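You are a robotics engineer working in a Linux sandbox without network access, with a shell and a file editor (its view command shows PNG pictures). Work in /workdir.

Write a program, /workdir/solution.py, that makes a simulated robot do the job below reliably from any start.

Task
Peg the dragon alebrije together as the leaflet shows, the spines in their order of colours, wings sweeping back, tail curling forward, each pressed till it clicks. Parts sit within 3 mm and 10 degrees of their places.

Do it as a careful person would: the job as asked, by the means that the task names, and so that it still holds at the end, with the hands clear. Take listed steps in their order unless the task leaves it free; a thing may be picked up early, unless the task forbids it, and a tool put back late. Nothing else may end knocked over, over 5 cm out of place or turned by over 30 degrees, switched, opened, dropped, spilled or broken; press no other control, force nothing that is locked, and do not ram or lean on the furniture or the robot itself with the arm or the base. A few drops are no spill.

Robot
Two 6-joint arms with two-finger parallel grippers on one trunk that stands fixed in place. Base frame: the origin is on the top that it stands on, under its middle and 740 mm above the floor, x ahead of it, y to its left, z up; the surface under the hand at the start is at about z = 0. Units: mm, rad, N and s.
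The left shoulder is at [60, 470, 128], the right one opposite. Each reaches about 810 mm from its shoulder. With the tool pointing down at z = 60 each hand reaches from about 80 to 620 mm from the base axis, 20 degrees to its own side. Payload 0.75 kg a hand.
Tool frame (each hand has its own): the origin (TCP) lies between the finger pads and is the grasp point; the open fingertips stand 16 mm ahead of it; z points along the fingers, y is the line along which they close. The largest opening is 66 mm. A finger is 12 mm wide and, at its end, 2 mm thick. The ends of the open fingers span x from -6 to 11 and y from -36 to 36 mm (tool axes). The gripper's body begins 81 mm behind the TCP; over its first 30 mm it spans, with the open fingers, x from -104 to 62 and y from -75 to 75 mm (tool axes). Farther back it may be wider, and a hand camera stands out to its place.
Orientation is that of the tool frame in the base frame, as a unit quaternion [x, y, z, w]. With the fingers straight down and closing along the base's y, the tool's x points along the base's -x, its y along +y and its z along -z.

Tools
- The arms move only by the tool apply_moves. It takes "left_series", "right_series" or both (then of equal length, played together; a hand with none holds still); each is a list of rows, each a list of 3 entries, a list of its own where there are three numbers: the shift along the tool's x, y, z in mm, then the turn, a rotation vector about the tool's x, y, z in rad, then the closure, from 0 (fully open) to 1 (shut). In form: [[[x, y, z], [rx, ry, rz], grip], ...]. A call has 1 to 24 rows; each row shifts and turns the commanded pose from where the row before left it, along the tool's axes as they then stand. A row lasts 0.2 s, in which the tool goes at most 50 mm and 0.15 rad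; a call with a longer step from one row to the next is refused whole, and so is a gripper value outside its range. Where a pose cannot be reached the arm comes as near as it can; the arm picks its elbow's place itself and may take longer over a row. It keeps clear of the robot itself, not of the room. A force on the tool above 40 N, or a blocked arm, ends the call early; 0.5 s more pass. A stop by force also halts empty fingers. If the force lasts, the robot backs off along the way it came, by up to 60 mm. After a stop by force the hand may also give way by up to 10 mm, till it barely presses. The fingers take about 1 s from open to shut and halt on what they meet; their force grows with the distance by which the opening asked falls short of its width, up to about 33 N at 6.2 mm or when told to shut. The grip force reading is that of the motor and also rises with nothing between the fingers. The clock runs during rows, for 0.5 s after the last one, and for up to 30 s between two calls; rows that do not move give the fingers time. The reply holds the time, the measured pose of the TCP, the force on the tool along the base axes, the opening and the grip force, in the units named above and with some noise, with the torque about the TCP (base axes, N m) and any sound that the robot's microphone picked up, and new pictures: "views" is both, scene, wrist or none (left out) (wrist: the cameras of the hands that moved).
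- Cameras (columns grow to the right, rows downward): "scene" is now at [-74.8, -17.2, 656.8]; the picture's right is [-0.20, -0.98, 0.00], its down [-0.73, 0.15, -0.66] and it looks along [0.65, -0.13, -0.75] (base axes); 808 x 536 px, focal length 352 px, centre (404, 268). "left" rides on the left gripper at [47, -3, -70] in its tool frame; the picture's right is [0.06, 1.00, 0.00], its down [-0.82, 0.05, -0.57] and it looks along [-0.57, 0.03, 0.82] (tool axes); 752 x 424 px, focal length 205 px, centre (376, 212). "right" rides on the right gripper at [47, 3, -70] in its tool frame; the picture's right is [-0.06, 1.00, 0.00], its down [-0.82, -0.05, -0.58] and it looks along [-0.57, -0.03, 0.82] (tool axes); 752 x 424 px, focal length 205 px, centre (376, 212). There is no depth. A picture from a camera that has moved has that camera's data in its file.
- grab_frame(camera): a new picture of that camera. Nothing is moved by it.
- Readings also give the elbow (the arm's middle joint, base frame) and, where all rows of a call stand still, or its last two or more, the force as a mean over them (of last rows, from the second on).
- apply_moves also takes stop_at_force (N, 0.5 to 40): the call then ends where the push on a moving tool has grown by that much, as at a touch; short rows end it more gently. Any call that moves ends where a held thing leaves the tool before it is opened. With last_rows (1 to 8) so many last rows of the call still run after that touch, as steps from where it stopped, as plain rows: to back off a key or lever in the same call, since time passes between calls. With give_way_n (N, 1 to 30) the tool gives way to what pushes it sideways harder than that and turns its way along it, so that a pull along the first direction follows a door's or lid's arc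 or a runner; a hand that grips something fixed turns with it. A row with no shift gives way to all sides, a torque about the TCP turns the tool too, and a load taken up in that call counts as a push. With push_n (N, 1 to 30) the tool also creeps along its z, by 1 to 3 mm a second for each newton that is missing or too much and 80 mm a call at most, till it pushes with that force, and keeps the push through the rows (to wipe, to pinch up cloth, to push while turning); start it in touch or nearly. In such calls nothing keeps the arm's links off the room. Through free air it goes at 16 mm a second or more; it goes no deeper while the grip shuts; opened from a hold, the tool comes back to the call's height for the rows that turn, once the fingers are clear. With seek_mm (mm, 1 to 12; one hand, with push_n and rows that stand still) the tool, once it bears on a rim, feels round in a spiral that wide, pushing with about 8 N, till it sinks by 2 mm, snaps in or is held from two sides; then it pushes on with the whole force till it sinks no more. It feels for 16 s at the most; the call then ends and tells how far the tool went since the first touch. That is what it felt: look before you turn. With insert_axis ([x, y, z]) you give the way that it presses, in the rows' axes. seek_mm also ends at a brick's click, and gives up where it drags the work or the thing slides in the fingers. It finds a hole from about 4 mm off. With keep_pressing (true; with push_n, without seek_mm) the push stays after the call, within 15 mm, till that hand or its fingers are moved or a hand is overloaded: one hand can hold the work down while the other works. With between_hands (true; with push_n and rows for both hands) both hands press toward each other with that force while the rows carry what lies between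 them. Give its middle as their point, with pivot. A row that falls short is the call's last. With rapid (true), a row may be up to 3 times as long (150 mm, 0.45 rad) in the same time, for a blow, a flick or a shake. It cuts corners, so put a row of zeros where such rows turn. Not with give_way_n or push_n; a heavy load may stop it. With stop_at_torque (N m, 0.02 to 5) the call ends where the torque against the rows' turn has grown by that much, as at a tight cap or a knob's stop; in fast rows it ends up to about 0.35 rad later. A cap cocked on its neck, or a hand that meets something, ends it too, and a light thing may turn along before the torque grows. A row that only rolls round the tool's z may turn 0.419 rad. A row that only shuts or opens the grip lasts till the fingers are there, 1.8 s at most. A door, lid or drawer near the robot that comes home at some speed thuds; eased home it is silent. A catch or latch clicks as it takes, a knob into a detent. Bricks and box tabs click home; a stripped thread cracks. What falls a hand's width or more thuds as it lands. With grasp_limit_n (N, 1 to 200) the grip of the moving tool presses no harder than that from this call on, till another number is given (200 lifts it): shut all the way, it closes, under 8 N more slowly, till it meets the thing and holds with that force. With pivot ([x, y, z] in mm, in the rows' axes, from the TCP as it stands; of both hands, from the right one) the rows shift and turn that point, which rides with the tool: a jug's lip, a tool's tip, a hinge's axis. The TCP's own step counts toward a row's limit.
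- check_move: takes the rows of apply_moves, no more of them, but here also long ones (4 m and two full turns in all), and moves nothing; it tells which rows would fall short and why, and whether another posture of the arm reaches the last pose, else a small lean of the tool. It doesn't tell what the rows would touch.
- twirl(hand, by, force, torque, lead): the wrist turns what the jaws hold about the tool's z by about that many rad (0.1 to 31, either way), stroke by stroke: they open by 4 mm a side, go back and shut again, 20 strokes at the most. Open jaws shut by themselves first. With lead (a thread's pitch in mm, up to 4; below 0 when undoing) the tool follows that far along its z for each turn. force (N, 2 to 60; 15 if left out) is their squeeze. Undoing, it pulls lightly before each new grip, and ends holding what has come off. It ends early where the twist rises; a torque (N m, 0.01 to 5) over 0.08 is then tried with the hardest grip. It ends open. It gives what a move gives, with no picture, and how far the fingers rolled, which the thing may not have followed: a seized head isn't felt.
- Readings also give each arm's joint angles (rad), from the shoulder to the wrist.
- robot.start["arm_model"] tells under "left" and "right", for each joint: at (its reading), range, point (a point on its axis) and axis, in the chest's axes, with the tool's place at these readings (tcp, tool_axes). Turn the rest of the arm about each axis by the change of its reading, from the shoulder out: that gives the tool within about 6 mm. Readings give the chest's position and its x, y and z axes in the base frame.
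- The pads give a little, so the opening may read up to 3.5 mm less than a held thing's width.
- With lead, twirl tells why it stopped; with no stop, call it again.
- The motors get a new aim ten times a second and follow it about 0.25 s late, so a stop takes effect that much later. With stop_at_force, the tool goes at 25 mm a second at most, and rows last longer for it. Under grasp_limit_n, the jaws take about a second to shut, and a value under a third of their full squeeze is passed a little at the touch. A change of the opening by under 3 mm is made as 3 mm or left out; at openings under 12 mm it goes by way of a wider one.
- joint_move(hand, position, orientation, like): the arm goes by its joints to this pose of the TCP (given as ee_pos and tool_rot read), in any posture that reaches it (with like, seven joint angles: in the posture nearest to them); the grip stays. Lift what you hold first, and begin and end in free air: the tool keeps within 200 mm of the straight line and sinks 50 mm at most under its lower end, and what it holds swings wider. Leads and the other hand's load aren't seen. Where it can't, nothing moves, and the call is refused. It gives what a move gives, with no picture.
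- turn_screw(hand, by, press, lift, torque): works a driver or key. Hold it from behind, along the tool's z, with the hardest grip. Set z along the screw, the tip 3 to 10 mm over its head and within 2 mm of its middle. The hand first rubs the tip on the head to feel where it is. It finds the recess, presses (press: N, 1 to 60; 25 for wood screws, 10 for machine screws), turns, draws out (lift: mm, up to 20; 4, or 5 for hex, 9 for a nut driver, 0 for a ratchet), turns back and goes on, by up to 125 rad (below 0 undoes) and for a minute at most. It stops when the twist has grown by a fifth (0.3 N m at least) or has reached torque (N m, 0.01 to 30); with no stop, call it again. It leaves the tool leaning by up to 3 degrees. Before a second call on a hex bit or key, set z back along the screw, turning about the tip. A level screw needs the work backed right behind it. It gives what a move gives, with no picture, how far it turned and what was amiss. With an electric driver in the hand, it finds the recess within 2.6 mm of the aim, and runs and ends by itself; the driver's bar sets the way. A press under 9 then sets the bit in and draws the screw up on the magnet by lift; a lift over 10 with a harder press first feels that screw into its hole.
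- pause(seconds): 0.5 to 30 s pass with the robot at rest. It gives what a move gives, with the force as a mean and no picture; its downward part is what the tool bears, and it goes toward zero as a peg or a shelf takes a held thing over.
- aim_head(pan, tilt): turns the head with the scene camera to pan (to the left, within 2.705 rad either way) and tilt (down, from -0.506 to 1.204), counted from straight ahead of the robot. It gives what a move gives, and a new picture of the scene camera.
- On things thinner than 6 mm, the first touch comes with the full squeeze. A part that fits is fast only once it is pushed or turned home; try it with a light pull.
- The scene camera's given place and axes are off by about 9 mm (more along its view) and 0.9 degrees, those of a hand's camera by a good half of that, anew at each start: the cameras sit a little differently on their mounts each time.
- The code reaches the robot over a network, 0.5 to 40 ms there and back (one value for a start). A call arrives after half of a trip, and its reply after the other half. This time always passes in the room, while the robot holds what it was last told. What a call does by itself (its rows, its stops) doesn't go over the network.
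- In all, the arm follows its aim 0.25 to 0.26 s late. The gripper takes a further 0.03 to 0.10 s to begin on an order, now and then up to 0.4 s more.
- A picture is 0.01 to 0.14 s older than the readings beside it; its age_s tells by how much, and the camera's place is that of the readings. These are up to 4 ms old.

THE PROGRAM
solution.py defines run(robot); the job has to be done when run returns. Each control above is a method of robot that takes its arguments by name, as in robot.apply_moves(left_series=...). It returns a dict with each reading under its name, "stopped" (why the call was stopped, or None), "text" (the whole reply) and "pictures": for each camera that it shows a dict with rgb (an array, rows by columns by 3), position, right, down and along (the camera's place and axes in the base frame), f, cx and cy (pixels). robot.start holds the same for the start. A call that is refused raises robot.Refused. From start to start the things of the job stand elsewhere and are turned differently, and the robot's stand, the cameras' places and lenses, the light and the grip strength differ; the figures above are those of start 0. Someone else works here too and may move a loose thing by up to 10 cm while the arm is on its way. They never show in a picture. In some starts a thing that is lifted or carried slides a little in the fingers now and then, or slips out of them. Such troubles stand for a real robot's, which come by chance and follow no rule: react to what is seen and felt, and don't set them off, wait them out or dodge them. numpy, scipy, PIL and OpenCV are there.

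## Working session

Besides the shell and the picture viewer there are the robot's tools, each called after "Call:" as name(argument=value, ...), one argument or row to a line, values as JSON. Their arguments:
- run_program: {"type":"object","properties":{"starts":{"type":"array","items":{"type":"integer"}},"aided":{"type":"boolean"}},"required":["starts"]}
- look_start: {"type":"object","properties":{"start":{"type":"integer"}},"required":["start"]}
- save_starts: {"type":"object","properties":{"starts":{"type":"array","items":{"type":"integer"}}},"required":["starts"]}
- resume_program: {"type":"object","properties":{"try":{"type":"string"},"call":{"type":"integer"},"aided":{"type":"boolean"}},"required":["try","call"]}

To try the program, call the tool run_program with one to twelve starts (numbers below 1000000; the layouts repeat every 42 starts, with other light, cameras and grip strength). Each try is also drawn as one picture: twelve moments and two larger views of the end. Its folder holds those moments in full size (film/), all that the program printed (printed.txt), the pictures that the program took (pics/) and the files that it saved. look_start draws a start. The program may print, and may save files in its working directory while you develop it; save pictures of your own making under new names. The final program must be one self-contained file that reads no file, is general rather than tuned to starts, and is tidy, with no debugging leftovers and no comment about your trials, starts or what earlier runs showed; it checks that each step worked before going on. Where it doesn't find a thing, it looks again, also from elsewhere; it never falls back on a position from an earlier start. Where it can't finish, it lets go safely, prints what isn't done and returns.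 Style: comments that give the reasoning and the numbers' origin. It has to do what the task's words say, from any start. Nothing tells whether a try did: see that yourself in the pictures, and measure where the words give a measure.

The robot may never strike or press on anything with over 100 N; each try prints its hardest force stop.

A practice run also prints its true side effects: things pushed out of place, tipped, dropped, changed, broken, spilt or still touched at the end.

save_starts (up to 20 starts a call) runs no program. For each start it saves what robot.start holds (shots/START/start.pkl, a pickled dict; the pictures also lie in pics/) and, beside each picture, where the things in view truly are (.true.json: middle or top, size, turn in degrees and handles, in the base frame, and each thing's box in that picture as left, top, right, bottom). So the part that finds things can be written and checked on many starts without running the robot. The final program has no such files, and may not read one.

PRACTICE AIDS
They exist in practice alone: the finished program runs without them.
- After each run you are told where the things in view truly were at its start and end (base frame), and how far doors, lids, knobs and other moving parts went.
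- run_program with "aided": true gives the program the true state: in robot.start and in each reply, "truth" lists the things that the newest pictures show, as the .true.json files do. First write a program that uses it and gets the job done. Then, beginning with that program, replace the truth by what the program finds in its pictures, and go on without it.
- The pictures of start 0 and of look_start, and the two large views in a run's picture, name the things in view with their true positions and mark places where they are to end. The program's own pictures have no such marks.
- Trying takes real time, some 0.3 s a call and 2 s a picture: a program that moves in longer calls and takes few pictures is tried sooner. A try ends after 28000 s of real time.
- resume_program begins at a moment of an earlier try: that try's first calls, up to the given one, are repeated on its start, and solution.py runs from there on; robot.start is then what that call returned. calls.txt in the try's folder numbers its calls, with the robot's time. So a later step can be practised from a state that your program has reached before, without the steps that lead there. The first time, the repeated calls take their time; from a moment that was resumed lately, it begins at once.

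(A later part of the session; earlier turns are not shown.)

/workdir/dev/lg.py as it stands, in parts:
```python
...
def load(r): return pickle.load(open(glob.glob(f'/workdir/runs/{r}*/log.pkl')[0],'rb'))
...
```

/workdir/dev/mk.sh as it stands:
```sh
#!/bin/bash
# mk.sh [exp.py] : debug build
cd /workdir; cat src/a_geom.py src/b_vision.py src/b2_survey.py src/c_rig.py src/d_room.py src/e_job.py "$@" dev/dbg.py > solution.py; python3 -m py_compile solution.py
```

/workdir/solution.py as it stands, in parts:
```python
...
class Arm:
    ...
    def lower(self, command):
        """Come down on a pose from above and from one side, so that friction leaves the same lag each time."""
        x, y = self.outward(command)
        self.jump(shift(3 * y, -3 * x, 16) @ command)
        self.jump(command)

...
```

```bash
cd /workdir && sed -n 1,330p src/e_job.py
```

```text
# ---------------------------------------------------------------------------
# The job
# ---------------------------------------------------------------------------

CRUISE = 255.0  # at this height of the TCP, a carried peg passes 20 mm over the finished dragon
# A slot takes a tip from 1.3 mm off. Along the pads (x), where the part can slide, the search goes wider,
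# and first toward the head, since a top-heavy part slips toward the tail.
FEELING = ((0, 0), (0, 0), (-2, 0), (2, 0), (-4, 0), (0, 1.6), (0, -1.6), (4, 0),
           (2, 1.6), (-2, -1.6), (2, -1.6), (-2, 1.6), (-6, 0), (6, 0))
FORCES = 8, 13, 18, 24, 30  # N. Pegs differ in what they take; 30 is the most that the robot pushes with
FETCHING = 26  # the opening for a part that has slipped: 7 mm or more to spare on each side
EYE = np.array([47, 0, -70])  # the hand camera's stated place in the tool frame
GAZE = 0.31  # rad from the fingers' line to the free part of the hand's picture


def aim(point, yaw, pitch, distance):
    """Tool pose that shows a point in the free part of the hand's picture, above the fingers."""
    T = turn(z=yaw) @ DOWN @ turn(y=pitch)
    return shift(*point - carry(T, EYE + distance * np.array([-np.sin(GAZE), 0, np.cos(GAZE)]))) @ T


def gripped(T, grasp, tool):
    """Pose in the tool frame of a part at T on which the fingers have shut, near the meant grasp.

    The pads centre the part and lay it flat; along them it stays as it was.
    """
    return inv(grasp @ from6(to6(inv(T @ grasp) @ tool) * [1, 0, 1, 0, 1, 0]))


class Job:
    def __init__(self, robot):
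        self.rig, self.parts = Rig(robot), leaflet_steps()
        self.left, self.right = self.rig.arms
        self.paint = self.leaflet = self.overview = None
        self.bias = np.zeros(2)  # how far the head camera misplaces things
        self.holder = None  # the arm that holds the rump down

    # ----- where things are -----

    def other(self, arm):
        return self.right if arm is self.left else self.left

    def arm_for(self, part):
        return getattr(self, part.hand)

    def on_board(self, board):
        return [p for p in self.parts if p.board == board and p.state == "board"]

    def empty_sockets(self, board):
        return [p.socket for p in self.parts if p.board == board and p.state != "board"]

    def dragon_balls(self, D, parts=None):
        parts = [p for p in self.parts if p.state in ("slot", "home")] if parts is None else parts
        return np.concatenate([placed(D, DRAGON)] + [placed(p.seated(D), p.balls) for p in parts])

    def board_balls(self, board):
        B = self.rig.place(board)
        return np.concatenate([placed(B, BOARD_BALLS)] + [placed(p.standing(B), p.balls) for p in self.on_board(board)])

    def tall_balls(self):
        return POLE if self.leaflet is None else np.r_[POLE, placed(self.leaflet, LEAFLET)]

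    def all_balls(self, arm):
        """All that is in an arm's way; with None, all but the arms."""
        return np.concatenate([self.tall_balls(), self.dragon_balls(self.rig.place("dragon"))]
                              + [self.board_balls(board) for board in ("left board", "right board")]
                              + [arm_balls(other, other.tool()) for other in self.rig.arms if arm not in (None, other)])

    def rough_place(self, view, cues, thing, around, within, swing):
        if thing == "dragon":
            rating, T = search(view, dragon_template(cues), around, within, swing)
        else:
            spots = [(*p.socket, 36) for p in self.on_board(thing)]
            spots += [(p.socket[0] + 30, p.socket[1], 80) for p in self.on_board(thing) if p.top[1] > 80]
            rating, T = search(view, board_template(cues, np.array(spots).reshape(-1, 3)), around, within, swing)
        dbg('rough', thing, round(rating, 2), T[:2, 3], np.degrees(yaw_of(T)))
        return T if rating > 0.45 else None

    def survey(self):
        """Find everything with the head camera, the arms out of its way."""
        missing, found = {"dragon": 0, "left board": 340, "right board": -340}, {}
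        for pan, tilt in ((0, 1.0), (0.5, 0.85), (-0.5, 0.85)):
            picture = self.rig.call("aim_head", pan=pan, tilt=tilt)["pictures"]["scene"]
            view = View(picture, shift(*-self.bias) @ camera_pose(picture))
            cues = Cues(view)
            if pan == 0:
                self.overview = view
                rating, T = search(view, leaflet_template(cues), on_table(450, 0, -np.pi / 2), 280, 1.0)
                self.leaflet = T if rating > 0.25 else self.leaflet
            for thing, y in list(missing.items()):
                # At first a thing may be turned any way; later it has at most been pushed aside.
                around, within, swing = ((on_table(300, y, 0), 300, np.pi) if self.paint is None
                                         else (self.rig.place(thing), 200, 1.2))
                T = self.rough_place(view, cues, thing, around, within, swing)
                if T is not None:
                    found[thing] = T
                    del missing[thing]
            if not missing:
                return found
        if self.paint is None:
            raise Trouble("not found: " + ", ".join(missing))
        return found

    def observe(self, arm, thing, picture=None):
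        """Measure a thing's place in a hand picture. Returns its pose as seen, or None."""
        picture = arm.look() if picture is None else picture
        view, T, spread = arm.view(picture), self.rig.place(thing), self.rig.spread(arm, thing)
        unsure = np.hypot(*spread[:2]) > 25
        if thing != "dragon":
            found = fit_board(view, T, spread, 34 if unsure else 14, self.empty_sockets(thing))
        elif self.paint is not None:
            found = self.paint.fit(view, T, spread, 50 if unsure else 12)
        else:
            found = fit_slots(view, T, spread)
            if found is None and unsure:  # from afar, head and rump look much alike
                found = fit_slots(view, T @ turn(z=np.pi), spread)
                if found is not None:
                    self.rig.forget(thing, T @ turn(z=np.pi))
        if found is None:
            dbg('NOT SEEN', thing)
            return None
        seen = inv(view.pose) @ found[0]
        flat = self.rig.update(arm, thing, seen, found[1])
        dbg(arm.name, thing, 'innov', d6(inv(T) @ found[0]), flat, '->', self.rig.state[self.rig.THINGS[thing]] * [1, 1, 57.3])
        return arm.camera() @ seen if flat else None

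    # ----- getting about -----

    def travel(self, arm, goal, look=False):
        """Up, across and down to a pose, round the leaflet, the pole and the other arm."""
        def raised(T):
            top = arm.towards(T, CRUISE - T[2, 3])
            high = [shift(*-d * arm.outward(T), max(CRUISE - T[2, 3], 0)) @ T for d in range(0, 100, 5)]
            return [top, next((T for T in high if arm.slack(T) > 0), top)]

        if np.linalg.norm(to6(inv(arm.tool()) @ goal) * [1, 1, 0, 100, 100, 100]) < 25:
            return arm.move(goal, look=look).get("pictures", {}).get(arm.name)
        balls, goal = self.all_balls(arm), arm.reading_for(goal)
        up, down = raised(arm.command), raised(goal)[::-1]
        a, b = arm.joints(up[1]), arm.joints(down[0])
        best = -np.inf, None
        # Ways by one or two corners, each drawn in toward the shoulder.
        for corners in [()] + [((share, radius),) for radius in (400, 330, 260) for share in (0.5, 0.8, 0.2)] + [
                ((0, radius), (1, radius)) for radius in (400, 330, 260)]:
            via = []
            for share, radius in corners:
                q = a + share * (b - a)
                x, y = arm.shoulder[:2] + radius * np.array([np.cos(q[0]), np.sin(q[0])])
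                via.append(frame(arm.forward(q)[:3, :3], (x, y, CRUISE)))
            poses = arm.path(up[1], via + down[:1], 40, 0.25) + down[:1]
            room = min(min(clearance(arm, T, balls, arm.opening), 400 * (arm.slack(T) + 0.1)) for T in poses)
            if room > best[0] + 3:
                best = room, via
            if room > 30:
                break
        dbg('  travel', arm.name, goal[:3, 3], 'room', round(best[0]), len(best[1]))
        reply = arm.play(arm.rows(up + best[1] + down + [goal]) + arm.still(1), look=look)
        return reply["pictures"][arm.name] if look else None

    def park(self, arm):
        goal = shift(290, arm.shoulder[1], 300) @ DOWN
        if np.linalg.norm(arm.read[:3, 3] - goal[:3, 3]) > 40:
            self.travel(arm, goal)

    def look_at(self, arm, point, yaw, pitch, distance):
        """A picture of a point from the free pose that comes nearest to the one asked for."""
        balls = self.all_balls(arm)
        changes = [(0.26 * i, 0.15 * j, 30 * k) for i in range(-11, 13) for j in range(-6, 3) for k in range(3)]
        for turned, tilted, farther in sorted(changes, key=lambda c: 0.4 * abs(c[0]) + abs(c[1]) + c[2] / 150):
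            T = aim(point, yaw + turned, pitch + tilted, distance + farther)
            out = np.hypot(*(T[:2, 3] - arm.shoulder[:2]))
            if arm.slack(T) > 0.08 and out > 150 and clearance(arm, T, balls, 66) > 30:
                return self.travel(arm, T, look=True)
        raise Trouble(f"the {arm.name} hand has no place to look from")

    def across(self, arm, T):
        """The hand's yaw that lays a thing's length across the picture, with the camera on the near side."""
        out = np.arctan2(*(T[:2, 3] - arm.shoulder[:2])[::-1])
        return min((yaw_of(T) + side * np.pi / 2 for side in (-1, 1)), key=lambda yaw: abs(wrap(yaw - out)))

    # ----- getting to know the robot and the things -----

    def calibrate(self, rough, aside):
        """Look at the dragon and its own board with each hand, and learn the arms' errors from that."""
        self.rig.reset()
        for thing, T in rough.items():
            self.rig.forget(thing, T)
        paint, sightings = Paint(), 0
        for arm in sorted(self.rig.arms, key=lambda arm: np.linalg.norm(arm.shoulder - rough["dragon"][:3, 3])):
            board, shots, boards = arm.name + " board", [], []
            # Views from differing sides and slants tell the joints' offsets from the camera's.
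            for x, turned, pitch in ((-40, 0, 0.15), (30, 0, 0.15), (-10, -0.5 * arm.side, -0.35)):
                D = self.rig.place("dragon")
                picture = self.look_at(arm, carry(D, [x, 0, 100]), self.across(arm, D) + turned + aside, pitch, 175)
                shots.append((picture, arm.opening))
                seen = self.observe(arm, "dragon", picture)
                if seen is not None:
                    paint.learn(arm.view(picture), seen)
                    sightings += 1
            for turned, pitch, opening in ((0, 0, 66), (np.pi / 2, 0, 40), (0, -0.4, 66)):
                B = self.rig.place(board)
                arm.open_to(opening)
                picture = self.look_at(arm, carry(B, [0, 0, 18]), yaw_of(B) + turned + aside, pitch, 210)
                shots.append((picture, arm.opening))
                seen = self.observe(arm, board, picture)
                if seen is not None:
                    boards.append((arm.view(picture), seen))
            self.park(arm)
            fingers = find_fingers([(View(picture, arm.mount, arm.zoom), opening) for picture, opening in shots])
            if fingers is None or len(boards) < 2 or sightings < 2:
                raise Trouble(f"the {arm.name} camera did not make out its fingers, its board and the dragon")
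            arm.fingers = inv(arm.mount) @ fingers
            dbg('fingers', d6(fingers), 'cal', np.degrees(self.rig.state[arm.errors][:6]))
            if arm is self.left:
                self.sort_spines(boards)
        return paint

    def sort_spines(self, boards):
        """Give each colour the socket in which it stands."""
        shown = np.zeros((7, 7))
        for view, B in boards:
            cues = Cues(view)
            uv = view.project([np.c_[lattice(x + np.arange(-5, 6), y + np.arange(-2, 3)), np.full(55, 40)]
                               for x, y in SPINE_SOCKETS], B)
            shown += [view.sample(uv, np.float32(cues.paint * np.exp(-(cues.hue_off(hue) / 16) ** 2))).mean(1)
                      for hue in HUES.values()]
        sockets = linear_sum_assignment(shown, maximize=True)[1]
        dbg('colours', sockets, shown[range(7), sockets])
        for part, socket in zip(self.parts, sockets):
            part.socket = SPINE_SOCKETS[socket]

    def has_moved(self, thing, before):
        """Whether a thing looks different in two head pictures taken alike."""
        balls = self.dragon_balls(self.rig.place(thing)) if thing == "dragon" else self.board_balls(thing)
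        patch = np.pad(lattice(range(-12, 13, 3), range(-12, 13, 3)), ((0, 0), (0, 1)))
        uv = before.project(balls[::3, None, :3] + patch)
        old, new = (view.sample(uv[before.holds(uv)]) for view in (before, self.overview))
        share = np.mean(np.abs(old - new * old.mean(0) / new.mean(0)).max(1) > 40)
        dbg('changed', thing, round(share, 3))
        return share > 0.05

    def prepare(self):
        """A thing that is moved during the calibration would spoil it, so it is then done again."""
        for arm in self.rig.arms:
            arm.move(shift(290, arm.shoulder[1], 300) @ DOWN)
        rough = self.survey()
        for aside in (0, 0.3, -0.3, 0.6, -0.6):
            before = self.overview
            try:
                paint = self.calibrate(rough, aside)
            except Trouble as trouble:
                print(trouble)
                dbg('TROUBLE', trouble)
                paint = None
                self.get_clear()
            again = self.survey()
            if paint is not None and not any([self.has_moved(thing, before) for thing in rough]):
                break
            rough = again
        if paint is None:
            raise Trouble("the cameras could not be calibrated")
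        self.paint = paint
        self.bias = np.median([T[:2, 3] - self.rig.place(thing)[:2, 3] for thing, T in rough.items()], axis=0)
        if self.leaflet is not None:
            self.leaflet = shift(*-self.bias) @ self.leaflet

    # ----- the dragon's place -----

    def needs_hold(self, part):
        """The head overhangs the front legs: a push of 10 N there tips the dragon."""
        return bool(SLOTS[part.slot, 0] < -60)

    def grasps(self, part):
        return part.grasps if part.hold is None else [inv(part.hold.pose)]

    def best_grasp(self, part, D, arm=None):
        """The most room (mm) that a grasp has at the board and at the dragon, and that grasp."""
        arm, fixed = arm or self.arm_for(part), self.tall_balls()
        helper = self.other(arm)
        helping = arm_balls(helper, D @ BACK) if self.needs_hold(part) else np.zeros((0, 4))
        tall = np.r_[fixed, helping]
        earlier = self.dragon_balls(D, self.parts[:self.parts.index(part)])
        options = []
        for grasp in self.grasps(part):
            put = part.seated(D) @ grasp
            roll = arm.joints(put)[5] - self.rig.state[arm.errors][5]
            room = min(clearance(arm, put, tall), 150 * arm.slack(shift(z=65) @ put), 200 * (3.02 - abs(roll)))
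            if self.needs_hold(part):
                room = min(room, 150 * helper.slack(shift(z=60) @ D @ BACK), clearance(helper, D @ BACK, fixed))
            if part.state == "board":
                take = part.standing(self.rig.place(part.board)) @ grasp
                given = room_at(arm, take, fixed)  # sliding the dragon does not change this, so any room will do
                room = min(room, clearance(arm, take, np.r_[earlier, helping]), np.inf if given > 0 else given)
                options.append((min(room, given, 25) - 1e-3 * len(options), room, grasp))
            else:
                options.append((room, room, grasp))
        return max(options, key=lambda option: option[0])[1:]

    def plan_room(self, part, margin, squeeze=0):
        """A slide to a place that suits this part and the others of its stage, if possible the next stage too."""
        stages = [[p for p in self.parts[k:m] if p.state in ("board", "hand")] for k, m in ((0, 7), (7, 11), (11, 14))]
        now = next(k for k, stage in enumerate(stages) if part in stage)
        stages = [[p for p in stages[now] if p.hand == part.hand]] + [stage for stage in stages[now + 1:] if stage]

        def reach(stage, D):
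            """Least slack of the arms' joints over the ends of a stage."""
            slacks = [np.max([self.arm_for(p).slack(p.seated(D) @ shift(z=65) @ g) for g in self.grasps(p)], axis=0)
                      for p in (stage[0], stage[-1])]
            helper = self.other(self.arm_for(stage[0]))
            return np.min(slacks + [helper.slack(D @ shift(z=60) @ BACK)] * self.needs_hold(stage[0]), axis=0)

        def beyond(D):
            return len(stages) > 1 and reach(stages[1], D) < 0.8 * margin / 150

        def wanted(D):
            own = reach(stages[0], D)
            stretched = np.maximum(0.4 - own, 0)  # a bent arm is stiffer
            return np.where(own > margin / 150, 600 * stretched, np.inf) + 500 * beyond(D)

        def fault(D):
            if any(self.best_grasp(p, D)[0] < margin for p in stages[0][::-1]):
                return np.inf
            if len(stages) == 1 or beyond(D):
                return 0
            return 500 * any(self.best_grasp(p, D)[0] < 0.8 * margin for p in stages[1][::-1])

        free = [arm for arm in self.rig.arms if not any(p.held and self.arm_for(p) is arm for p in self.parts)]
        taken = {p.name for p in self.parts if p.state in ("slot", "home")}
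        grasps = [RUMP] * ("tail" not in taken) + [SNOUT_LEANING if "horn" in taken else SNOUT]
        plates = np.array([[*arm.shoulder[:2], 0, 125] for arm in self.rig.arms])
```

```bash
cd /workdir && cat src/c_rig.py; sed -n 520,535p runs/107_start1087/calls.txt | cut -c1-200
```

```text
# ---------------------------------------------------------------------------
# The arms, and what is learnt about their errors
# ---------------------------------------------------------------------------


class Trouble(Exception):
    """A step did not go as planned; the job looks round and takes it up again."""


class Refusal(Trouble):
    """The robot has refused a call; nothing has moved."""


class Rattle(Trouble):
    """A call has ended because something came loose from the fingers."""


class Arm:
    """One arm. Its "read" poses are those of the motors; "true" ones are corrected by the cameras."""

    def __init__(self, rig, name, first):
        start = rig.robot.start
        model = start["arm_model"][name]
        points = np.array(model["point"], float)
        self.rig, self.name = rig, name
        self.side = 1 if name == "left" else -1
        # Its share of the filter: 6 joint offsets, the foot's tilt, the camera's mount and its lens.
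        self.errors = slice(first, first + 15)
        self.shoulder = points[1] + start["chest position"]
        self.upper, self.fore = np.linalg.norm(points[3] - points[1]), np.linalg.norm(points[5] - points[3])
        self.hand = np.linalg.norm(model["tcp"] - points[5])
        upper = points[3] - points[1]
        self.crank = np.arctan2(upper @ np.cross(model["axis"][1], [0, 0, 1]), upper[2]) - model["at"][1]
        self.take(start)
        self.command, self.grip, self.lags = self.read, 0.0, []
        self.mount = inv(self.read) @ camera_pose(start["pictures"][name])
        self.fingers = inv(self.mount)  # in the camera's frame

    def take(self, reply):
        axes = Rotation.from_quat(reply[self.name + "_tool_rot"]).as_matrix()
        self.read = frame(axes, reply[self.name + "_ee_pos"])
        self.opening, self.angles = reply[self.name + "_grip_width"], list(reply[self.name + "_joint angles"])
        self.force = np.array(reply.get(self.name + "_mean force", reply[self.name + "_force"]), float)

    def forward(self, q):
        T = shift(*self.shoulder) @ turn(z=q[0]) @ turn(y=q[1] + self.crank) @ shift(z=self.upper)
        T = T @ turn(y=q[2] - self.crank) @ shift(z=self.fore)
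        return T @ turn(z=q[3]) @ turn(y=q[4]) @ turn(z=q[5]) @ shift(z=self.hand)

    def joints(self, T):
        """Elbow-up joint angles for a pose or a stack of them; beyond reach, those of the stretched arm."""
        x, y, z = np.moveaxis(T[..., :3, 3] - self.hand * T[..., :3, 2] - self.shoulder, -1, 0)
        bend = (x * x + y * y + z * z - self.upper ** 2 - self.fore ** 2) / (2 * self.upper * self.fore)
        azimuth, bend = np.arctan2(y, x), np.arccos(np.clip(bend, -1, 1))
        at_shoulder = np.arctan2(self.fore * np.sin(bend), self.upper + self.fore * np.cos(bend))
        lean = np.arctan2(np.hypot(x, y), z) - at_shoulder
        # The rows of the tool's axes, turned back through the waist and then through the forearm's slope.
        u, v, w = np.moveaxis(T[..., :3, :3], (-2, -1), (0, 1))
        u, v = np.cos(azimuth) * u + np.sin(azimuth) * v, np.cos(azimuth) * v - np.sin(azimuth) * u
        u, w = np.cos(lean + bend) * u - np.sin(lean + bend) * w, np.cos(lean + bend) * w + np.sin(lean + bend) * u
        return np.array([azimuth, lean - self.crank, bend + self.crank, np.arctan2(v[2], u[2]),
                         np.arccos(np.clip(w[2], -1, 1)), np.arctan2(w[1], -w[0])])

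    def slack(self, T):
        """Least room (rad) to a joint's limit, the stretched elbow or the straight wrist."""
        q = (self.joints(T).T - self.rig.state[self.errors][:6]).T
        return np.min([q[1] + 1.8, 1.22 - q[1], q[2] - 0.4, 3.1 - q[2], 2.0 - abs(q[3]),
                       q[4] - 0.15, 2.199 - q[4], 3.05 - abs(q[5])], axis=0)

    def camera(self, read=None, state=None):
        read = self.read if read is None else read
        error = (self.rig.state if state is None else state)[self.errors]
        q, foot = self.joints(read), shift(*self.shoulder) @ turn(*error[6:8]) @ shift(*-self.shoulder)
        return foot @ self.forward(q + error[:6]) @ inv(self.forward(q)) @ read @ self.mount @ from6(error[8:14])

    def tool(self, read=None):
        return self.camera(read) @ self.fingers

    def reading_for(self, target):
        read = target
        for _ in range(3):
            read = read @ inv(self.tool(read)) @ target
        return read

    def view(self, picture):
        return View(picture, self.camera(), self.zoom)

    def own_view(self, picture):
        """The picture as a view in the tool frame."""
        return View(picture, inv(self.fingers), self.zoom)

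    @property
    def zoom(self):
        return 1 + self.rig.state[self.errors][-1]

    def outward(self, T):
        """The level direction from the shoulder to a pose."""
        way = T[:2, 3] - self.shoulder[:2]
        return way / np.linalg.norm(way)

    def links(self, T):
        """Shoulder, elbow and wrist."""
        azimuth, lean = self.joints(T)[:2] + [0, self.crank]
        up = np.array([np.cos(azimuth) * np.sin(lean), np.sin(azimuth) * np.sin(lean), np.cos(lean)])
        return np.array([self.shoulder, self.shoulder + self.upper * up, carry(T, [0, 0, -self.hand])])

    def path(self, start, goals, stride=30.0, swing=0.13):
        """Poses along straight lines through the goals; the wrist turns the way that its joints allow."""
        poses = []
        for goal in goals:
            q0, q1, way = self.joints(start), self.joints(goal), goal[:3, 3] - start[:3, 3]
            direct = to6(inv(start) @ goal)
            by_joints = max(np.linalg.norm(direct[3:]), abs(q1[5] - q0[5])) > 0.6

            def between(share):
                T = self.forward(q0 + share * (q1 - q0)) if by_joints and share < 1 else start @ from6(share * direct)
                return frame(T[:3, :3], start[:3, 3] + share * way)

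            probe = [between(s) for s in np.linspace(0, 1, 7)]
            turning = 6 * max(np.linalg.norm(to6(inv(a) @ b)[3:]) for a, b in zip(probe, probe[1:]))
            count = int(np.ceil(max(np.linalg.norm(way) / stride, turning / swing) - 0.01))
            poses += [between(k / count) for k in range(1, count + 1)]
            start = goal
        return poses

    def rows(self, goals, stride=30.0, swing=0.13):
        rows, here = [], self.command
        for pose in self.path(here, goals, stride, swing):
            wrist = carry(pose, [0, 0, -self.hand]) - self.shoulder
            beyond = max(1 - (self.upper + self.fore - 4) / np.linalg.norm(wrist), 0)  # the elbow stays a little bent
            step = to6(inv(here) @ shift(*-beyond * wrist) @ pose)
            step[:3] = step[:3].round(1)  # as the robot rounds them
            rows.append([step[:3].tolist(), step[3:].tolist(), self.grip])
            here = here @ from6(step)
        return rows

    def still(self, count):
        return [[[0, 0, 0], [0, 0, 0], self.grip] for _ in range(count)]

    def play(self, rows, look=False, **options):
        """Send rows, 24 to a call."""
        for k in range(0, len(rows), 24):
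            views = "wrist" if look and k + 24 >= len(rows) else "none"
            reply = self.rig.call("apply_moves", views=views, **{self.name + "_series": rows[k:k + 24]}, **options)
            for row in rows[k:k + 24]:
                self.command = self.command @ from6(row[0] + row[1])
            self.heed(reply)
            if "out of reach" in reply["text"]:
                self.by_joints(self.read)  # rows count from the command, which is no longer known
                raise Trouble(f"the {self.name} arm fell short")
        return reply

    def heed(self, reply):
        """After a stop, the robot's command is where the tool is."""
        if reply["stopped"]:
            self.command = self.read
            kind = Rattle if "left the tool" in reply["stopped"] else Trouble
            raise kind(f"the {self.name} arm was stopped ({reply['stopped']})")

    def move(self, *targets, stride=30.0, rest=1, **options):
        return self.play(self.rows([self.reading_for(t) for t in targets], stride) + self.still(rest), **options)

    def shove(self, commands):
        """Go slowly through poses. A thing that rattles in the half-open fingers ends a call; then go on from there."""
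        poses = self.path(self.command, commands, 8, 0.05)
        while poses:
            try:
                return self.play(self.rows(poses, 12, 0.1) + self.still(1))
            except Rattle:
                poses = poses[np.argmin([np.linalg.norm((T - self.read)[:2, 3]) for T in poses]) + 1:]

    def jump(self, command):
        """A short move, by the joints: that repeats to 0.2 mm, while rows scatter by a millimetre."""
        try:
            self.by_joints(command)
        except Refusal:  # close to the arm's own foot, only rows are taken
            dbg('REFUSED', command[:3, 3])
            self.play(self.rows([command]) + self.still(1))

    def by_joints(self, command):
        command = frame(command[:3, :3], command[:3, 3].round())  # the robot takes whole millimetres
        reply = self.rig.call("joint_move", hand=self.name, position=command[:3, 3].tolist(), like=self.angles,
                              orientation=Rotation.from_matrix(command[:3, :3]).as_quat().round(4).tolist())
        self.command = command
        self.heed(reply)

    def lag(self):
        return wrap(self.joints(self.command) - self.joints(self.read))

    def lower(self, command):
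        """Come down on a pose from above and from one side, so that friction leaves the same lag each time."""
        x, y = self.outward(command)
        self.jump(shift(3 * y, -3 * x, 16) @ command)
        self.jump(command)

    def hover(self, target, point, within):
        """Bring the tool to a true pose, with its given point (tool frame) less than so many mm off sideways."""
        # Friction leaves the tool up to a centimetre high or low, much as it did at the last hover near here.
        read, goal = self.reading_for(target), carry(target, point)
        log = []  # dbg(
        q = self.joints(read)
        lag = next((lag for place, lag in self.lags[::-1] if np.linalg.norm(place - goal) < 60), self.lag())
        command, touches = self.forward(q + lag) @ inv(self.forward(q)) @ read, 0
        for attempt in range(7):
            self.lower(command)
            error, tilt = goal - carry(self.tool(), point), to6(target @ inv(self.tool()))[3:]
            log.append(error.round(1).tolist())  # dbg(
            touches += self.force[2] > 13  # friction alone reads about 5 N
            if np.linalg.norm(error) > 14 or np.linalg.norm(tilt) > 0.09 or touches > 2:
                raise Trouble(f"something is in the {self.name} hand's way")
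            if attempt < 2 and np.linalg.norm(tilt) > 0.012:
                command = frame(turn(*tilt)[:3, :3] @ command[:3, :3],
                                self.command[:3, 3] + target[:3, 3] - self.tool()[:3, 3])
            elif np.linalg.norm(error[:2]) < within + 0.05 * attempt and -2.2 < error[2] < 1.5:
                break
            else:
                command = shift(*error) @ (self.command if attempt < 3 else command)
        self.lags.append((goal, self.lag()))
        dbg('  hover', log, np.degrees(tilt))

    def rise(self, height, **options):
        """Straight up after a descent: shoulder, elbow and wrist first turn back through their friction."""
        q = self.joints(self.command)
        self.jump(shift(z=4) @ self.forward(q + [0, -0.015, -0.018, 0, 0.008, 0]) @ inv(self.forward(q)) @ self.command)
        self.jump(shift(z=14) @ self.command)
        return self.play(self.rows([self.towards(self.command, height - 18)], 20) + self.still(1), **options)

    def towards(self, T, height):
        """The pose so much higher, or as high as the arm reaches straight above it."""
        return next((shift(z=z) @ T for z in np.arange(height, 0, -5) if self.slack(shift(z=z) @ T) > 0), T)

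    def open_to(self, width, **options):
        self.grip = float(np.clip(1 - width / 66, 0, 1))
        try:
            return self.play(self.still(2), **options)
        except Rattle:
            return self.play(self.still(2), **options)

    def look(self):
        return self.play(self.still(1), look=True)["pictures"][self.name]


class Rig:
    """The robot, with a Kalman filter over its errors and the places of the things on the table."""
    THINGS = {"dragon": slice(30, 33), "left board": slice(33, 36), "right board": slice(36, 39)}

    def __init__(self, robot):
        self.robot, self.clicked = robot, False
        self.left, self.right = self.arms = Arm(self, "left", 0), Arm(self, "right", 15)
        self.reset()

    def reset(self):
        self.state = np.zeros(39)
        # The stated errors: a few degrees over the joints, half a degree and some mm in a camera's mount.
        arm = [0.015, 0.015, 0.015, 0.03, 0.03, 0.04] + [0.007] * 2 + [7] * 3 + [0.006] * 3 + [0.008]
        self.covariance = np.diag(np.array(arm * 2 + [30, 30, 0.2] * 3, float) ** 2)

    def call(self, name, **arguments):
        try:
            reply = getattr(self.robot, name)(**arguments)
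        except self.robot.Refused as refusal:
            raise Refusal(f"the robot refused a move ({refusal})") from None
        self.clicked |= "snap" in reply["text"]
        for arm in self.arms:
            if arm.name + "_ee_pos" in reply:
                arm.take(reply)
        return reply

    def place(self, thing):
        return on_table(*self.state[self.THINGS[thing]])

    def forget(self, thing, T=None):
        """Treat a thing as moved, to T if that is given."""
        part = self.THINGS[thing]
        if T is not None:
            self.state[part] = T[0, 3], T[1, 3], yaw_of(T)
        self.covariance[part, :] = self.covariance[:, part] = 0
        self.covariance[part, part] = np.diag([30.0, 30.0, 0.2]) ** 2

    def touch(self, thing):
        """A thing that was touched may have slid by a few millimetres."""
        part = self.THINGS[thing]
        self.covariance[part, part] += np.diag([2.0, 2.0, 0.015]) ** 2

    def update(self, eye, thing, seen, evidence):
        """Take in a thing's pose as seen in the frame of a camera.

        Returns False where it fits no flat place on the table, as when the thing is tilted.
        """
        part, zoom, size = self.THINGS[thing], eye.zoom, len(self.state)

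        def misfit(x):
            change = to6(inv(eye.camera(state=x) @ from6(x[size:]) @ seen) @ on_table(*x[part]))
            return evidence @ np.r_[change, (1 + x[eye.errors][-1]) / zoom - 1, 1]

        # A single camera pose scatters by about 0.3 mm and 0.1 degrees round the model.
        scatter = np.diag([0.35] * 3 + [0.002] * 3) ** 2
        for moved in (False, True):
            if moved:
                self.forget(thing, eye.camera() @ seen)
            x = self.state
            for _ in range(2):
                r, J = jacobian(misfit, np.r_[x, np.zeros(6)])
                H = J[:, :size]
                r = r + H @ (self.state - x)
                S = H @ self.covariance @ H.T + J[:, size:] @ scatter @ J[:, size:].T + np.eye(7)
                gain = self.covariance @ H.T @ np.linalg.inv(S)
                x = self.state - gain @ r
            if r @ np.linalg.solve(S, r) < 27:  # chi-square of 7 values, passed once in 3000
                self.state, self.covariance = x, self.covariance - gain @ S @ gain.T
                return True
        return False

    def spread(self, eye, thing):
        """Standard deviations of a thing's expected pose before a camera, allowing for a small push."""
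        part, T = self.THINGS[thing], inv(eye.camera()) @ self.place(thing)
        _, J = jacobian(lambda x: to6(inv(eye.camera(state=x) @ T) @ on_table(*x[part])), self.state)
        return np.sqrt(np.diag(J @ self.covariance @ J.T) + np.array([8, 8, 0.7, 0.004, 0.004, 0.05]) ** 2)


520 735.7 s apply_moves
521 737.2 s apply_moves
522 741.9 s apply_moves
523 744.2 s apply_moves
524 745.0 s joint_move
525 745.7 s apply_moves
526 746.4 s joint_move
527 751.5 s apply_moves
528 752.5 s aim_head
529 755.5 s apply_moves
530 760.2 s apply_moves
531 762.5 s apply_moves
532 763.2 s joint_move
533 763.9 s apply_moves
534 764.6 s joint_move
535 769.7 s apply_moves
```

```bash
cd /workdir && sed -n 330,480p src/e_job.py
```

```text
        plates = np.array([[*arm.shoulder[:2], 0, 125] for arm in self.rig.arms])
        tall = self.tall_balls()
        low = np.r_[tall[tall[:, 2] < 190], plates, self.board_balls("left board"), self.board_balls("right board")]
        holds = [(arm, grasp) for arm in free for grasp in grasps]
        low, tall = (balls - [0, 0, 0, squeeze] for balls in (low, tall[tall[:, 2] > 125]))
        return holds and plan_slide(self.rig.place("dragon"), low, tall, holds, wanted, fault)

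    def slide(self, arm, grasp, poses):
        planned = self.rig.place("dragon")
        self.park(self.other(arm))
        arm.open_to(66)
        self.approach(arm, "dragon", lambda: arm.towards(self.rig.place("dragon") @ grasp, 85))
        if np.linalg.norm(to6(inv(planned) @ self.rig.place("dragon")) * [1, 1, 0, 0, 0, 150]) > 25:
            raise Trouble("the dragon is not where the slide was planned from")
        target = self.rig.place("dragon") @ grasp
        arm.move(arm.towards(target, 60), shift(z=20) @ target, stride=20)
        arm.hover(target, np.zeros(3), 2.5)
        arm.open_to(fork(grasp))
        dbg('dragon grip', arm.opening, arm.force)
        start, lag = arm.tool(), inv(arm.read) @ arm.command
        goals = [D @ inv(planned) @ start for D in poses]
        try:
            commands = [arm.reading_for(T) @ lag for T in goals]
            arm.shove(commands)
            # The load leaves the hand up to 15 mm behind: make that up, then take the strain off the arm.
            behind = np.clip(goals[-1][:2, 3] - arm.tool()[:2, 3], -15, 15)
            dbg('slid', behind, d6(inv(goals[-1]) @ arm.tool()), arm.force, arm.opening)
            arm.shove([shift(*share * behind) @ commands[-1] for share in (1, 1, 0.2)])
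        finally:
            self.rig.forget("dragon", arm.tool() @ inv(start) @ self.rig.place("dragon"))
            arm.open_to(66)
            picture = arm.rise(100, look=True)["pictures"][arm.name]
        if self.observe(arm, "dragon", picture) is None:
            self.locate(arm, "dragon")
        dbg('slid off by', d6(inv(poses[-1]) @ self.rig.place("dragon")))

    def make_room(self, part):
        """Slide the dragon until the hands reach this part's slot and those of its stage."""
        unfinished = False
        for _ in range(12):
            stage = [p for p in self.parts if p.state in ("board", "hand") and self.arm_for(p) is self.arm_for(part)
                     and self.needs_hold(p) == self.needs_hold(part)]
            room = min(self.best_grasp(p, self.rig.place("dragon"))[0] for p in stage)
            dbg('room', part.name, round(room))
            if room > 8 and not unfinished:
                return
            self.hold_down(None)
            # The balls are drawn generously: where there is no way between them, they are made smaller.
            legs = self.plan_room(part, 22)
            if not legs and room <= 8:
                legs = self.plan_room(part, 16, 7) or self.plan_room(part, 11, 14)
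            if not legs:
                break
            # The dragon strays a little from the plan, so it is looked at again after each stretch.
            (arm, grasp), poses = legs[0]
            count = len(poses) if len(poses) < 13 else 9
            unfinished = len(legs) > 1 or count < len(poses)
            dbg('SLIDE', arm.name, grasp[0, 3], [len(leg[1]) for leg in legs], poses[count - 1][:2, 3], np.degrees(yaw_of(poses[count - 1])))
            self.slide(arm, grasp, poses[:count])
        if self.best_grasp(part, self.rig.place("dragon"))[0] < 0:
            raise Trouble(f"there is no room to work on the {part.name}")

    def locate(self, arm, thing, *guesses):
        """Look for a thing from well above, and from other sides if need be: at the guessed places, then at its own."""
        places = [*guesses, self.rig.place(thing)]
        point = carry(places[0], [0, 0, 100 if thing == "dragon" else 18])
        for turned in (0, 0.8, -0.8):
            picture = self.look_at(arm, point, self.across(arm, places[0]) + turned, 0, 220)
            for T in places:
                self.rig.forget(thing, T)
                if self.observe(arm, thing, picture) is not None:
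                    return
        raise Trouble(f"the {thing} is not where it was")

    def approach(self, arm, thing, goal):
        """Go to a pose over a thing, goal(), and see that the thing is still there."""
        located = False
        for _ in range(3):
            picture = self.travel(arm, goal(), look=True)
            self.check_hold(arm, picture)
            if self.observe(arm, thing, picture) is None and not located:
                self.locate(arm, thing)  # if it does not show from the work pose, this look has to do
                located = True
            elif np.linalg.norm((goal() - arm.tool())[:2, 3]) < 25:
                return
        raise Trouble(f"the {arm.name} hand does not get over the {thing}")

    # ----- one part -----

    def check_grip(self, part):
        """Fingers that have shut on nothing have lost their part."""
        if part.held and self.arm_for(part).opening < 2.5:
            part.state, part.hold = "lost", None

    def check_hold(self, arm, picture):
        """See how the part in this hand, if any, lies there now."""
        for part in self.parts:
            if part.state == "hand" and self.arm_for(part) is arm:
                self.check_grip(part)
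                if part.state == "lost":
                    raise Trouble(f"the {part.name} has slipped out")
                recognised = part.hold.follow(arm.own_view(picture))
                dbg('  held', round(part.hold.quality, 2), part.hold.slide * [1, 57.3], d6(inv(part.hold.first) @ part.hold.pose @ shift(z=-PEG))[[0, 2, 4]] + [0, PEG, 0], arm.opening)
                if not recognised:  # a top-heavy part may have swung far, which a second look could misread
                    part.misses = 2 if part.lean else part.misses + 1
                    raise Trouble(f"the {part.name} has shifted in the fingers")

    def grip(self, part, grasp):
        """Shut the fingers on a part that stands on its board. Returns how it then lies between them."""
        arm = self.arm_for(part)

        def target(height):
            return shift(z=height) @ part.standing(self.rig.place(part.board)) @ grasp

        arm.open_to(part.opening)
        clear = max(p.top[1] for p in self.on_board(part.board)) + 45 - grasp[2, 3]
        self.approach(arm, part.board, lambda: target(max(clear, 85)))
        arm.move(target(clear), target(40), stride=20)
        before = target(0)
        self.observe(arm, part.board)
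        if np.linalg.norm(to6(inv(before) @ target(0)) * [1, 1, 0, 0, 0, 100]) > 4:  # a twisted peg would jam
            raise Trouble(f"two looks at the {part.board} do not agree")
        arm.hover(target(0), np.zeros(3), 0.9)
        try:
            picture = arm.open_to(0, look=True)["pictures"][arm.name]
            dbg('closed', arm.opening, arm.force, d6(inv(target(0)) @ arm.tool()))
            part.misses = (part.misses + 1) * (arm.opening < 2.5)
            if abs(arm.opening - part.thickness + 1) > 3:
                raise Trouble(f"the {part.name} is not between the fingers")
        except Trouble:
            arm.open_to(part.opening)
            raise
        return Hold(part, gripped(part.standing(self.rig.place(part.board)), grasp, arm.tool()), arm.own_view(picture))

    def draw_out(self, arm):
        """A hand cannot work right beside its arm's foot. Where a part stands there, draw its board out by another."""
        board = arm.name + " board"
        for _ in range(2):
            B, parts = self.rig.place(board), self.on_board(board)
            room = {p: foot_clearance(arm, p.standing(B) @ p.grasps[0], p.opening) for p in parts}
            handles = [p for p in parts if room[p] > 12]
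            if not handles or min(room.values()) > 4:
                return
            way = min(parts, key=room.get).standing(B)[:2, 3] - arm.shoulder[:2]
            way *= min(15 - min(room.values()), 22) / np.linalg.norm(way)  # twice that is still under 5 cm
            # A pull in line with the board's middle turns it least.
            part = min(handles, key=lambda p: abs(np.linalg.det([(p.standing(B) - B)[:2, 3], way])))
            others = np.r_[self.tall_balls(), self.dragon_balls(self.rig.place("dragon"))]
            self.hold_down(None)
            self.park(self.other(arm))
            self.grip(part, max(part.grasps, key=lambda grasp: min(room_at(arm, part.standing(B) @ grasp, others), 25)))
```

```bash
cd /workdir && sed -n 900,1002p src/e_job.py; cat dev/pl.sh; cat dev/core.py
```

```text
            height = max(np.percentile(points[:, 2], 95) - 25, 20)
            over = shift(*middle[:2], height) @ turn(z=np.arctan2(axes[1, 1], axes[0, 1]))
            grasps = over @ DOWN, over @ turn(z=np.pi) @ DOWN
            arm, grasp = self.free_grasp(part, grasps, height - 16, self.arm_for(part))
            arm.open_to(FETCHING)
            self.travel(arm, shift(z=75) @ grasp)
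            self.seize(arm, grasp, part.thickness)
            part.state, part.hand = "askew", arm.name
        else:
            T = fit_faces(faces, shift(*middle[:2]), 40, part.thickness / 2 + np.arange(0, 19, 6))
            dbg('  lies', truth_off(part, T))
            arm, _ = self.free_grasp(part, [T @ part.by_peg(T)], T[2, 3] + 3, self.other(self.arm_for(part)))
            self.take_peg(arm, part, T, faces if arm is eye else [])
        arm.rise(120)

    def pick_up(self, part):
        """Search for a part that is not where it should be, and fetch it."""
        found = self.find_fallen(part)
        in_socket = carry(part.standing(self.rig.place(part.board)), part.rim.mean(0))
        if found and np.linalg.norm(found[2].mean(0) - in_socket) > 12:
            part.state = "lost"
            self.fetch(part, *found)
        elif part.state == "lost":  # it may have slid back into its socket; the next grip will tell
            part.state, part.hand = "board", part.board.split()[0]

    def regain(self, part):
        """After a trouble, get a part that has slipped into a proper grip again. Two misses also count as a slip."""
        self.check_grip(part)
        astray = part.misses > 1
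        part.misses %= 2
        if astray and part.state == "hand":
            part.state, part.hold = "askew", None
        if part.state == "lost" or astray and part.state in ("board", "slot"):
            self.pick_up(part)
        try:
            if part.state == "askew":
                self.relieve(part)
            if part.state == "by its peg":
                self.hand_over(part)
        except Trouble:
            part.misses += 1
            if part.misses > 1 and part.held:  # the hands do not manage it in this grip
                self.lay_down(part)
            raise

    # ----- the whole -----

    def get_clear(self):
        self.hold_down(None)
        for arm in self.rig.arms:
            self.park(arm)

    def recover(self):
        """Get clear, and see whether anything has been moved."""
        self.get_clear()
        for thing, T in self.survey().items():
            change = to6(inv(self.rig.place(thing)) @ T)
            dbg('survey', thing, d6(inv(self.rig.place(thing)) @ T))
            if np.linalg.norm(change[:2]) > 16 or abs(change[5]) > 0.13:
                arm = min(self.rig.arms, key=lambda arm: np.linalg.norm(arm.shoulder - T[:3, 3]))
                self.locate(arm, thing, T)
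                self.park(arm)

    def persist(self, part):
        """Mount a part, taking it up again after each trouble."""
        for attempt in range(8):
            dbg('=====', part.name, part.state)
            try:
                if attempt:
                    self.recover()
                    self.regain(part)
                if part.state != "home":
                    self.mount(part)
                return
            except Trouble as trouble:
                print(f"{part.name}: {trouble}")
                dbg('TROUBLE', trouble)

    def assemble(self):
        """The order is binding, so the work ends at a part that cannot be mounted."""
        self.prepare()
        for part in self.parts:
            self.persist(part)
            if part.state != "home":
                return

    def let_go(self):
        for part in self.parts:
            if part.held:
                self.lay_down(part)

    def work(self):
        for step in (self.assemble, self.let_go, self.get_clear):
            try:
                step()
            except Trouble as trouble:
                print(trouble)
        missing = [p.name for p in self.parts if p.state != "home"]
        print("Not done: " + ", ".join(missing) if missing else "All parts have clicked home.")


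def run(robot):
    Job(robot).work()
cd /workdir/dev;(OMP_NUM_THREADS=1 timeout 560 python3 pl1.py 'range(0,42,2)' > ../tmp/a.txt 2>&1 &  OMP_NUM_THREADS=1 timeout 560 python3 pl1.py 'range(1,42,2)' > ../tmp/b.txt 2>&1; wait); cat ../tmp/a.txt ../tmp/b.txt | head -c 5500
import glob
for _f in sorted(glob.glob('/workdir/src/[a-z]*_*.py'),key=lambda f:f.replace('_','0')): exec(compile(open(_f).read(),_f,'exec'))
import pickle,time
from mont import mont
from lg import load,pics,bgr
def readpose(d,h): return frame(Rotation.from_quat(d[h+'_tool_rot']).as_matrix(),d[h+'_ee_pos'])
def d6(T): v=to6(T); v[3:]=np.degrees(v[3:]); return v
def vw(e):
    d,c,p=e; return View(p,d['cam'][c],d['zoom'][c]) if c!='scene' else View(p,camera_pose(p))
class Canvas:
    def __init__(s,v,k=2): s.k=k;s.v=v;s.im=cv2.resize(np.ascontiguousarray(v.rgb[...,::-1]).astype(np.uint8),None,fx=k,fy=k,interpolation=cv2.INTER_CUBIC)
    def px(s,uv): return np.rint(((np.array(uv)+.5)*s.k-.5)*16).astype(np.int32)
    def poly(s,X,T=np.eye(4),col=(0,0,255),closed=True): cv2.polylines(s.im,[s.px(s.v.project(np.array(X,float),T))],closed,col,1,cv2.LINE_AA,4);return s
    def dots(s,uv,col=(0,255,0),r=1):
        for p in s.px(uv): cv2.circle(s.im,(int(p[0]),int(p[1])),r*16,col,-1,cv2.LINE_AA,4)
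        return s
    def crop(s,x0,y0,x1,y1): return s.im[y0*s.k:y1*s.k,x0*s.k:x1*s.k]
```

```bash
cd /workdir && sed -i '/arm.by_joints(arm.read)/d' dev/r9.py && bash dev/mk.sh dev/r9.py && tail -22 solution.py | head -5
```

```text
    job=Job(R0);job.rig.robot=robot;job.__dict__.update(d['job']);job.rig.__dict__.update(d['rig'])
    for a,x in zip(job.rig.arms,d['arms']): a.__dict__.update(x)
    for a,x in zip(job.parts,d['parts']):
        a.__dict__.update(x)
        if a.hold: h=Hold.__new__(Hold);h.__dict__.update(a.hold);a.hold=h
```

Call:
resume_program(
  try="107_start1087",
  call=528,
  aided=true,
)

```text
start 1087: the program ran to its end; ended at 753 s after 135 calls; force stops 0; side effects: none; picture: runs/110_start1087/film.png
truly, at the start (base frame, mm): dragon body middle [276.0, -98.0, 62.0], turned -127.0 degrees; red spine middle [276.0, 280.0, 28.0], turned -53.0 degrees; orange spine middle [243.0, 224.0, 31.0], turned -53.0 degrees; yellow spine middle [336.0, 200.0, 34.0], turned -53.0 degrees; green spine middle [303.0, 144.0, 35.0], turned -53.0 degrees; blue spine middle [213.0, 264.0, 34.0], turned -53.0 degrees; purple spine middle [306.0, 240.0, 31.0], turned -53.0 degrees; pink spine middle [273.0, 184.0, 28.0], turned -53.0 degrees; white horn middle [328.0, -444.0, 34.0], turned -79.0 degrees; yellow ear middle [309.0, -346.0, 39.0], turned -79.0 degrees; orange wing middle [354.0, -370.0, 56.0], turned -79.0 degrees; white horn middle [338.0, -493.0, 34.0], turned -79.0 degrees; yellow ear middle [319.0, -395.0, 39.0], turned -79.0 degrees; orange wing middle [394.0, -362.0, 56.0], turned -79.0 degrees; green tail middle [400.0, -473.0, 63.0], turned -79.0 degrees; wing drying board middle [358.0, -413.0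, 9.0], turned -79.0 degrees
truly, at the end (base frame, mm): dragon body middle [162.0, -17.0, 62.0], turned 27.0 degrees; red spine middle [129.0, -34.0, 96.0], turned 27.0 degrees; orange spine middle [151.0, -23.0, 101.0], turned 27.0 degrees; yellow spine middle [172.0, -12.0, 104.0], turned 27.0 degrees; green spine middle [194.0, -1.0, 105.0], turned 27.0 degrees; blue spine middle [216.0, 10.0, 103.0], turned 27.0 degrees; purple spine middle [238.0, 22.0, 99.0], turned 27.0 degrees; pink spine middle [260.0, 33.0, 94.0], turned 27.0 degrees; white horn middle [48.0, -60.0, 137.0], turned 30.0 degrees; yellow ear middle [77.0, -38.0, 145.0], turned 27.0 degrees; orange wing middle [355.0, -368.0, 56.0], turned -79.0 degrees; white horn middle [60.0, -84.0, 137.0], turned 29.0 degrees; yellow ear middle [95.0, -74.0, 145.0], turned 27.0 degrees; orange wing middle [394.0, -360.0, 56.0], turned -79.0 degrees; green tail middle [401.0, -471.0, 63.0], turned -79.0 degrees; wing drying board middle [358.0, -411.0, 9.0], turned -79.0 degrees
```

```bash
cd /workdir && cp tmp/solution_107.py solution.py && python3 -c "
import pickle,numpy as np,re
o=pickle.load(open('runs/110_start1087/probe.pkl','rb'))
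print(len(o)); print(o[0][3][:400]); 
for name in ('lean','snout','rump'):
    s=sorted([(round(c),('BODY' if 'body' in t else 'ok' if 'short' not in t or 'no row' in t.lower() else 'other'),re.findall(r'by (\d+) mm',t)[-1:]) for n,c,T,t in o if n==name])
    print(name,' '.join(f'{c}:{k}{\"\".join(b)}' for c,k,b in s))
" | head -c 3500
```

```text
135
every row is in reach
lean -22:ok -21:ok -20:ok -20:ok -19:ok -18:ok -18:ok -14:ok -14:ok -14:ok -13:ok -12:ok -11:ok -11:ok -8:ok -7:ok -7:ok -6:ok -5:ok -3:ok -1:ok 1:ok 2:ok 2:ok 2:ok 2:ok 4:ok 5:ok 5:ok 5:ok 6:ok 6:ok 6:ok 6:ok 7:ok 8:ok 9:ok 9:ok 9:ok 12:ok 14:ok 17:ok 18:other 20:other 22:ok
snout -21:other -20:ok -19:BODY -19:ok -18:ok -17:ok -14:ok -14:ok -13:ok -13:ok -13:ok -12:ok -12:ok -10:ok -9:ok -9:ok -8:ok -8:ok -6:ok -5:ok -4:ok -3:ok 0:ok 0:ok 1:ok 3:ok 3:ok 4:ok 5:ok 9:ok 9:ok 10:ok 11:ok 12:ok 12:ok 13:ok 15:ok 16:ok 17:ok 18:ok 18:ok 18:ok 18:ok 19:ok 20:ok
rump -19:BODY -18:ok -18:ok -17:BODY -16:ok -12:ok -11:ok -11:ok -10:ok -10:ok -10:ok -8:ok -7:ok -7:ok -7:ok -7:ok -6:ok -6:ok -4:ok -2:ok -1:ok 0:ok 0:ok 0:ok 0:ok 0:ok 2:ok 3:ok 5:ok 5:ok 6:ok 7:ok 8:ok 10:ok 10:ok 11:ok 13:ok 14:ok 14:ok 14:ok 15:ok 15:ok 15:ok 18:ok 18:ok
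```

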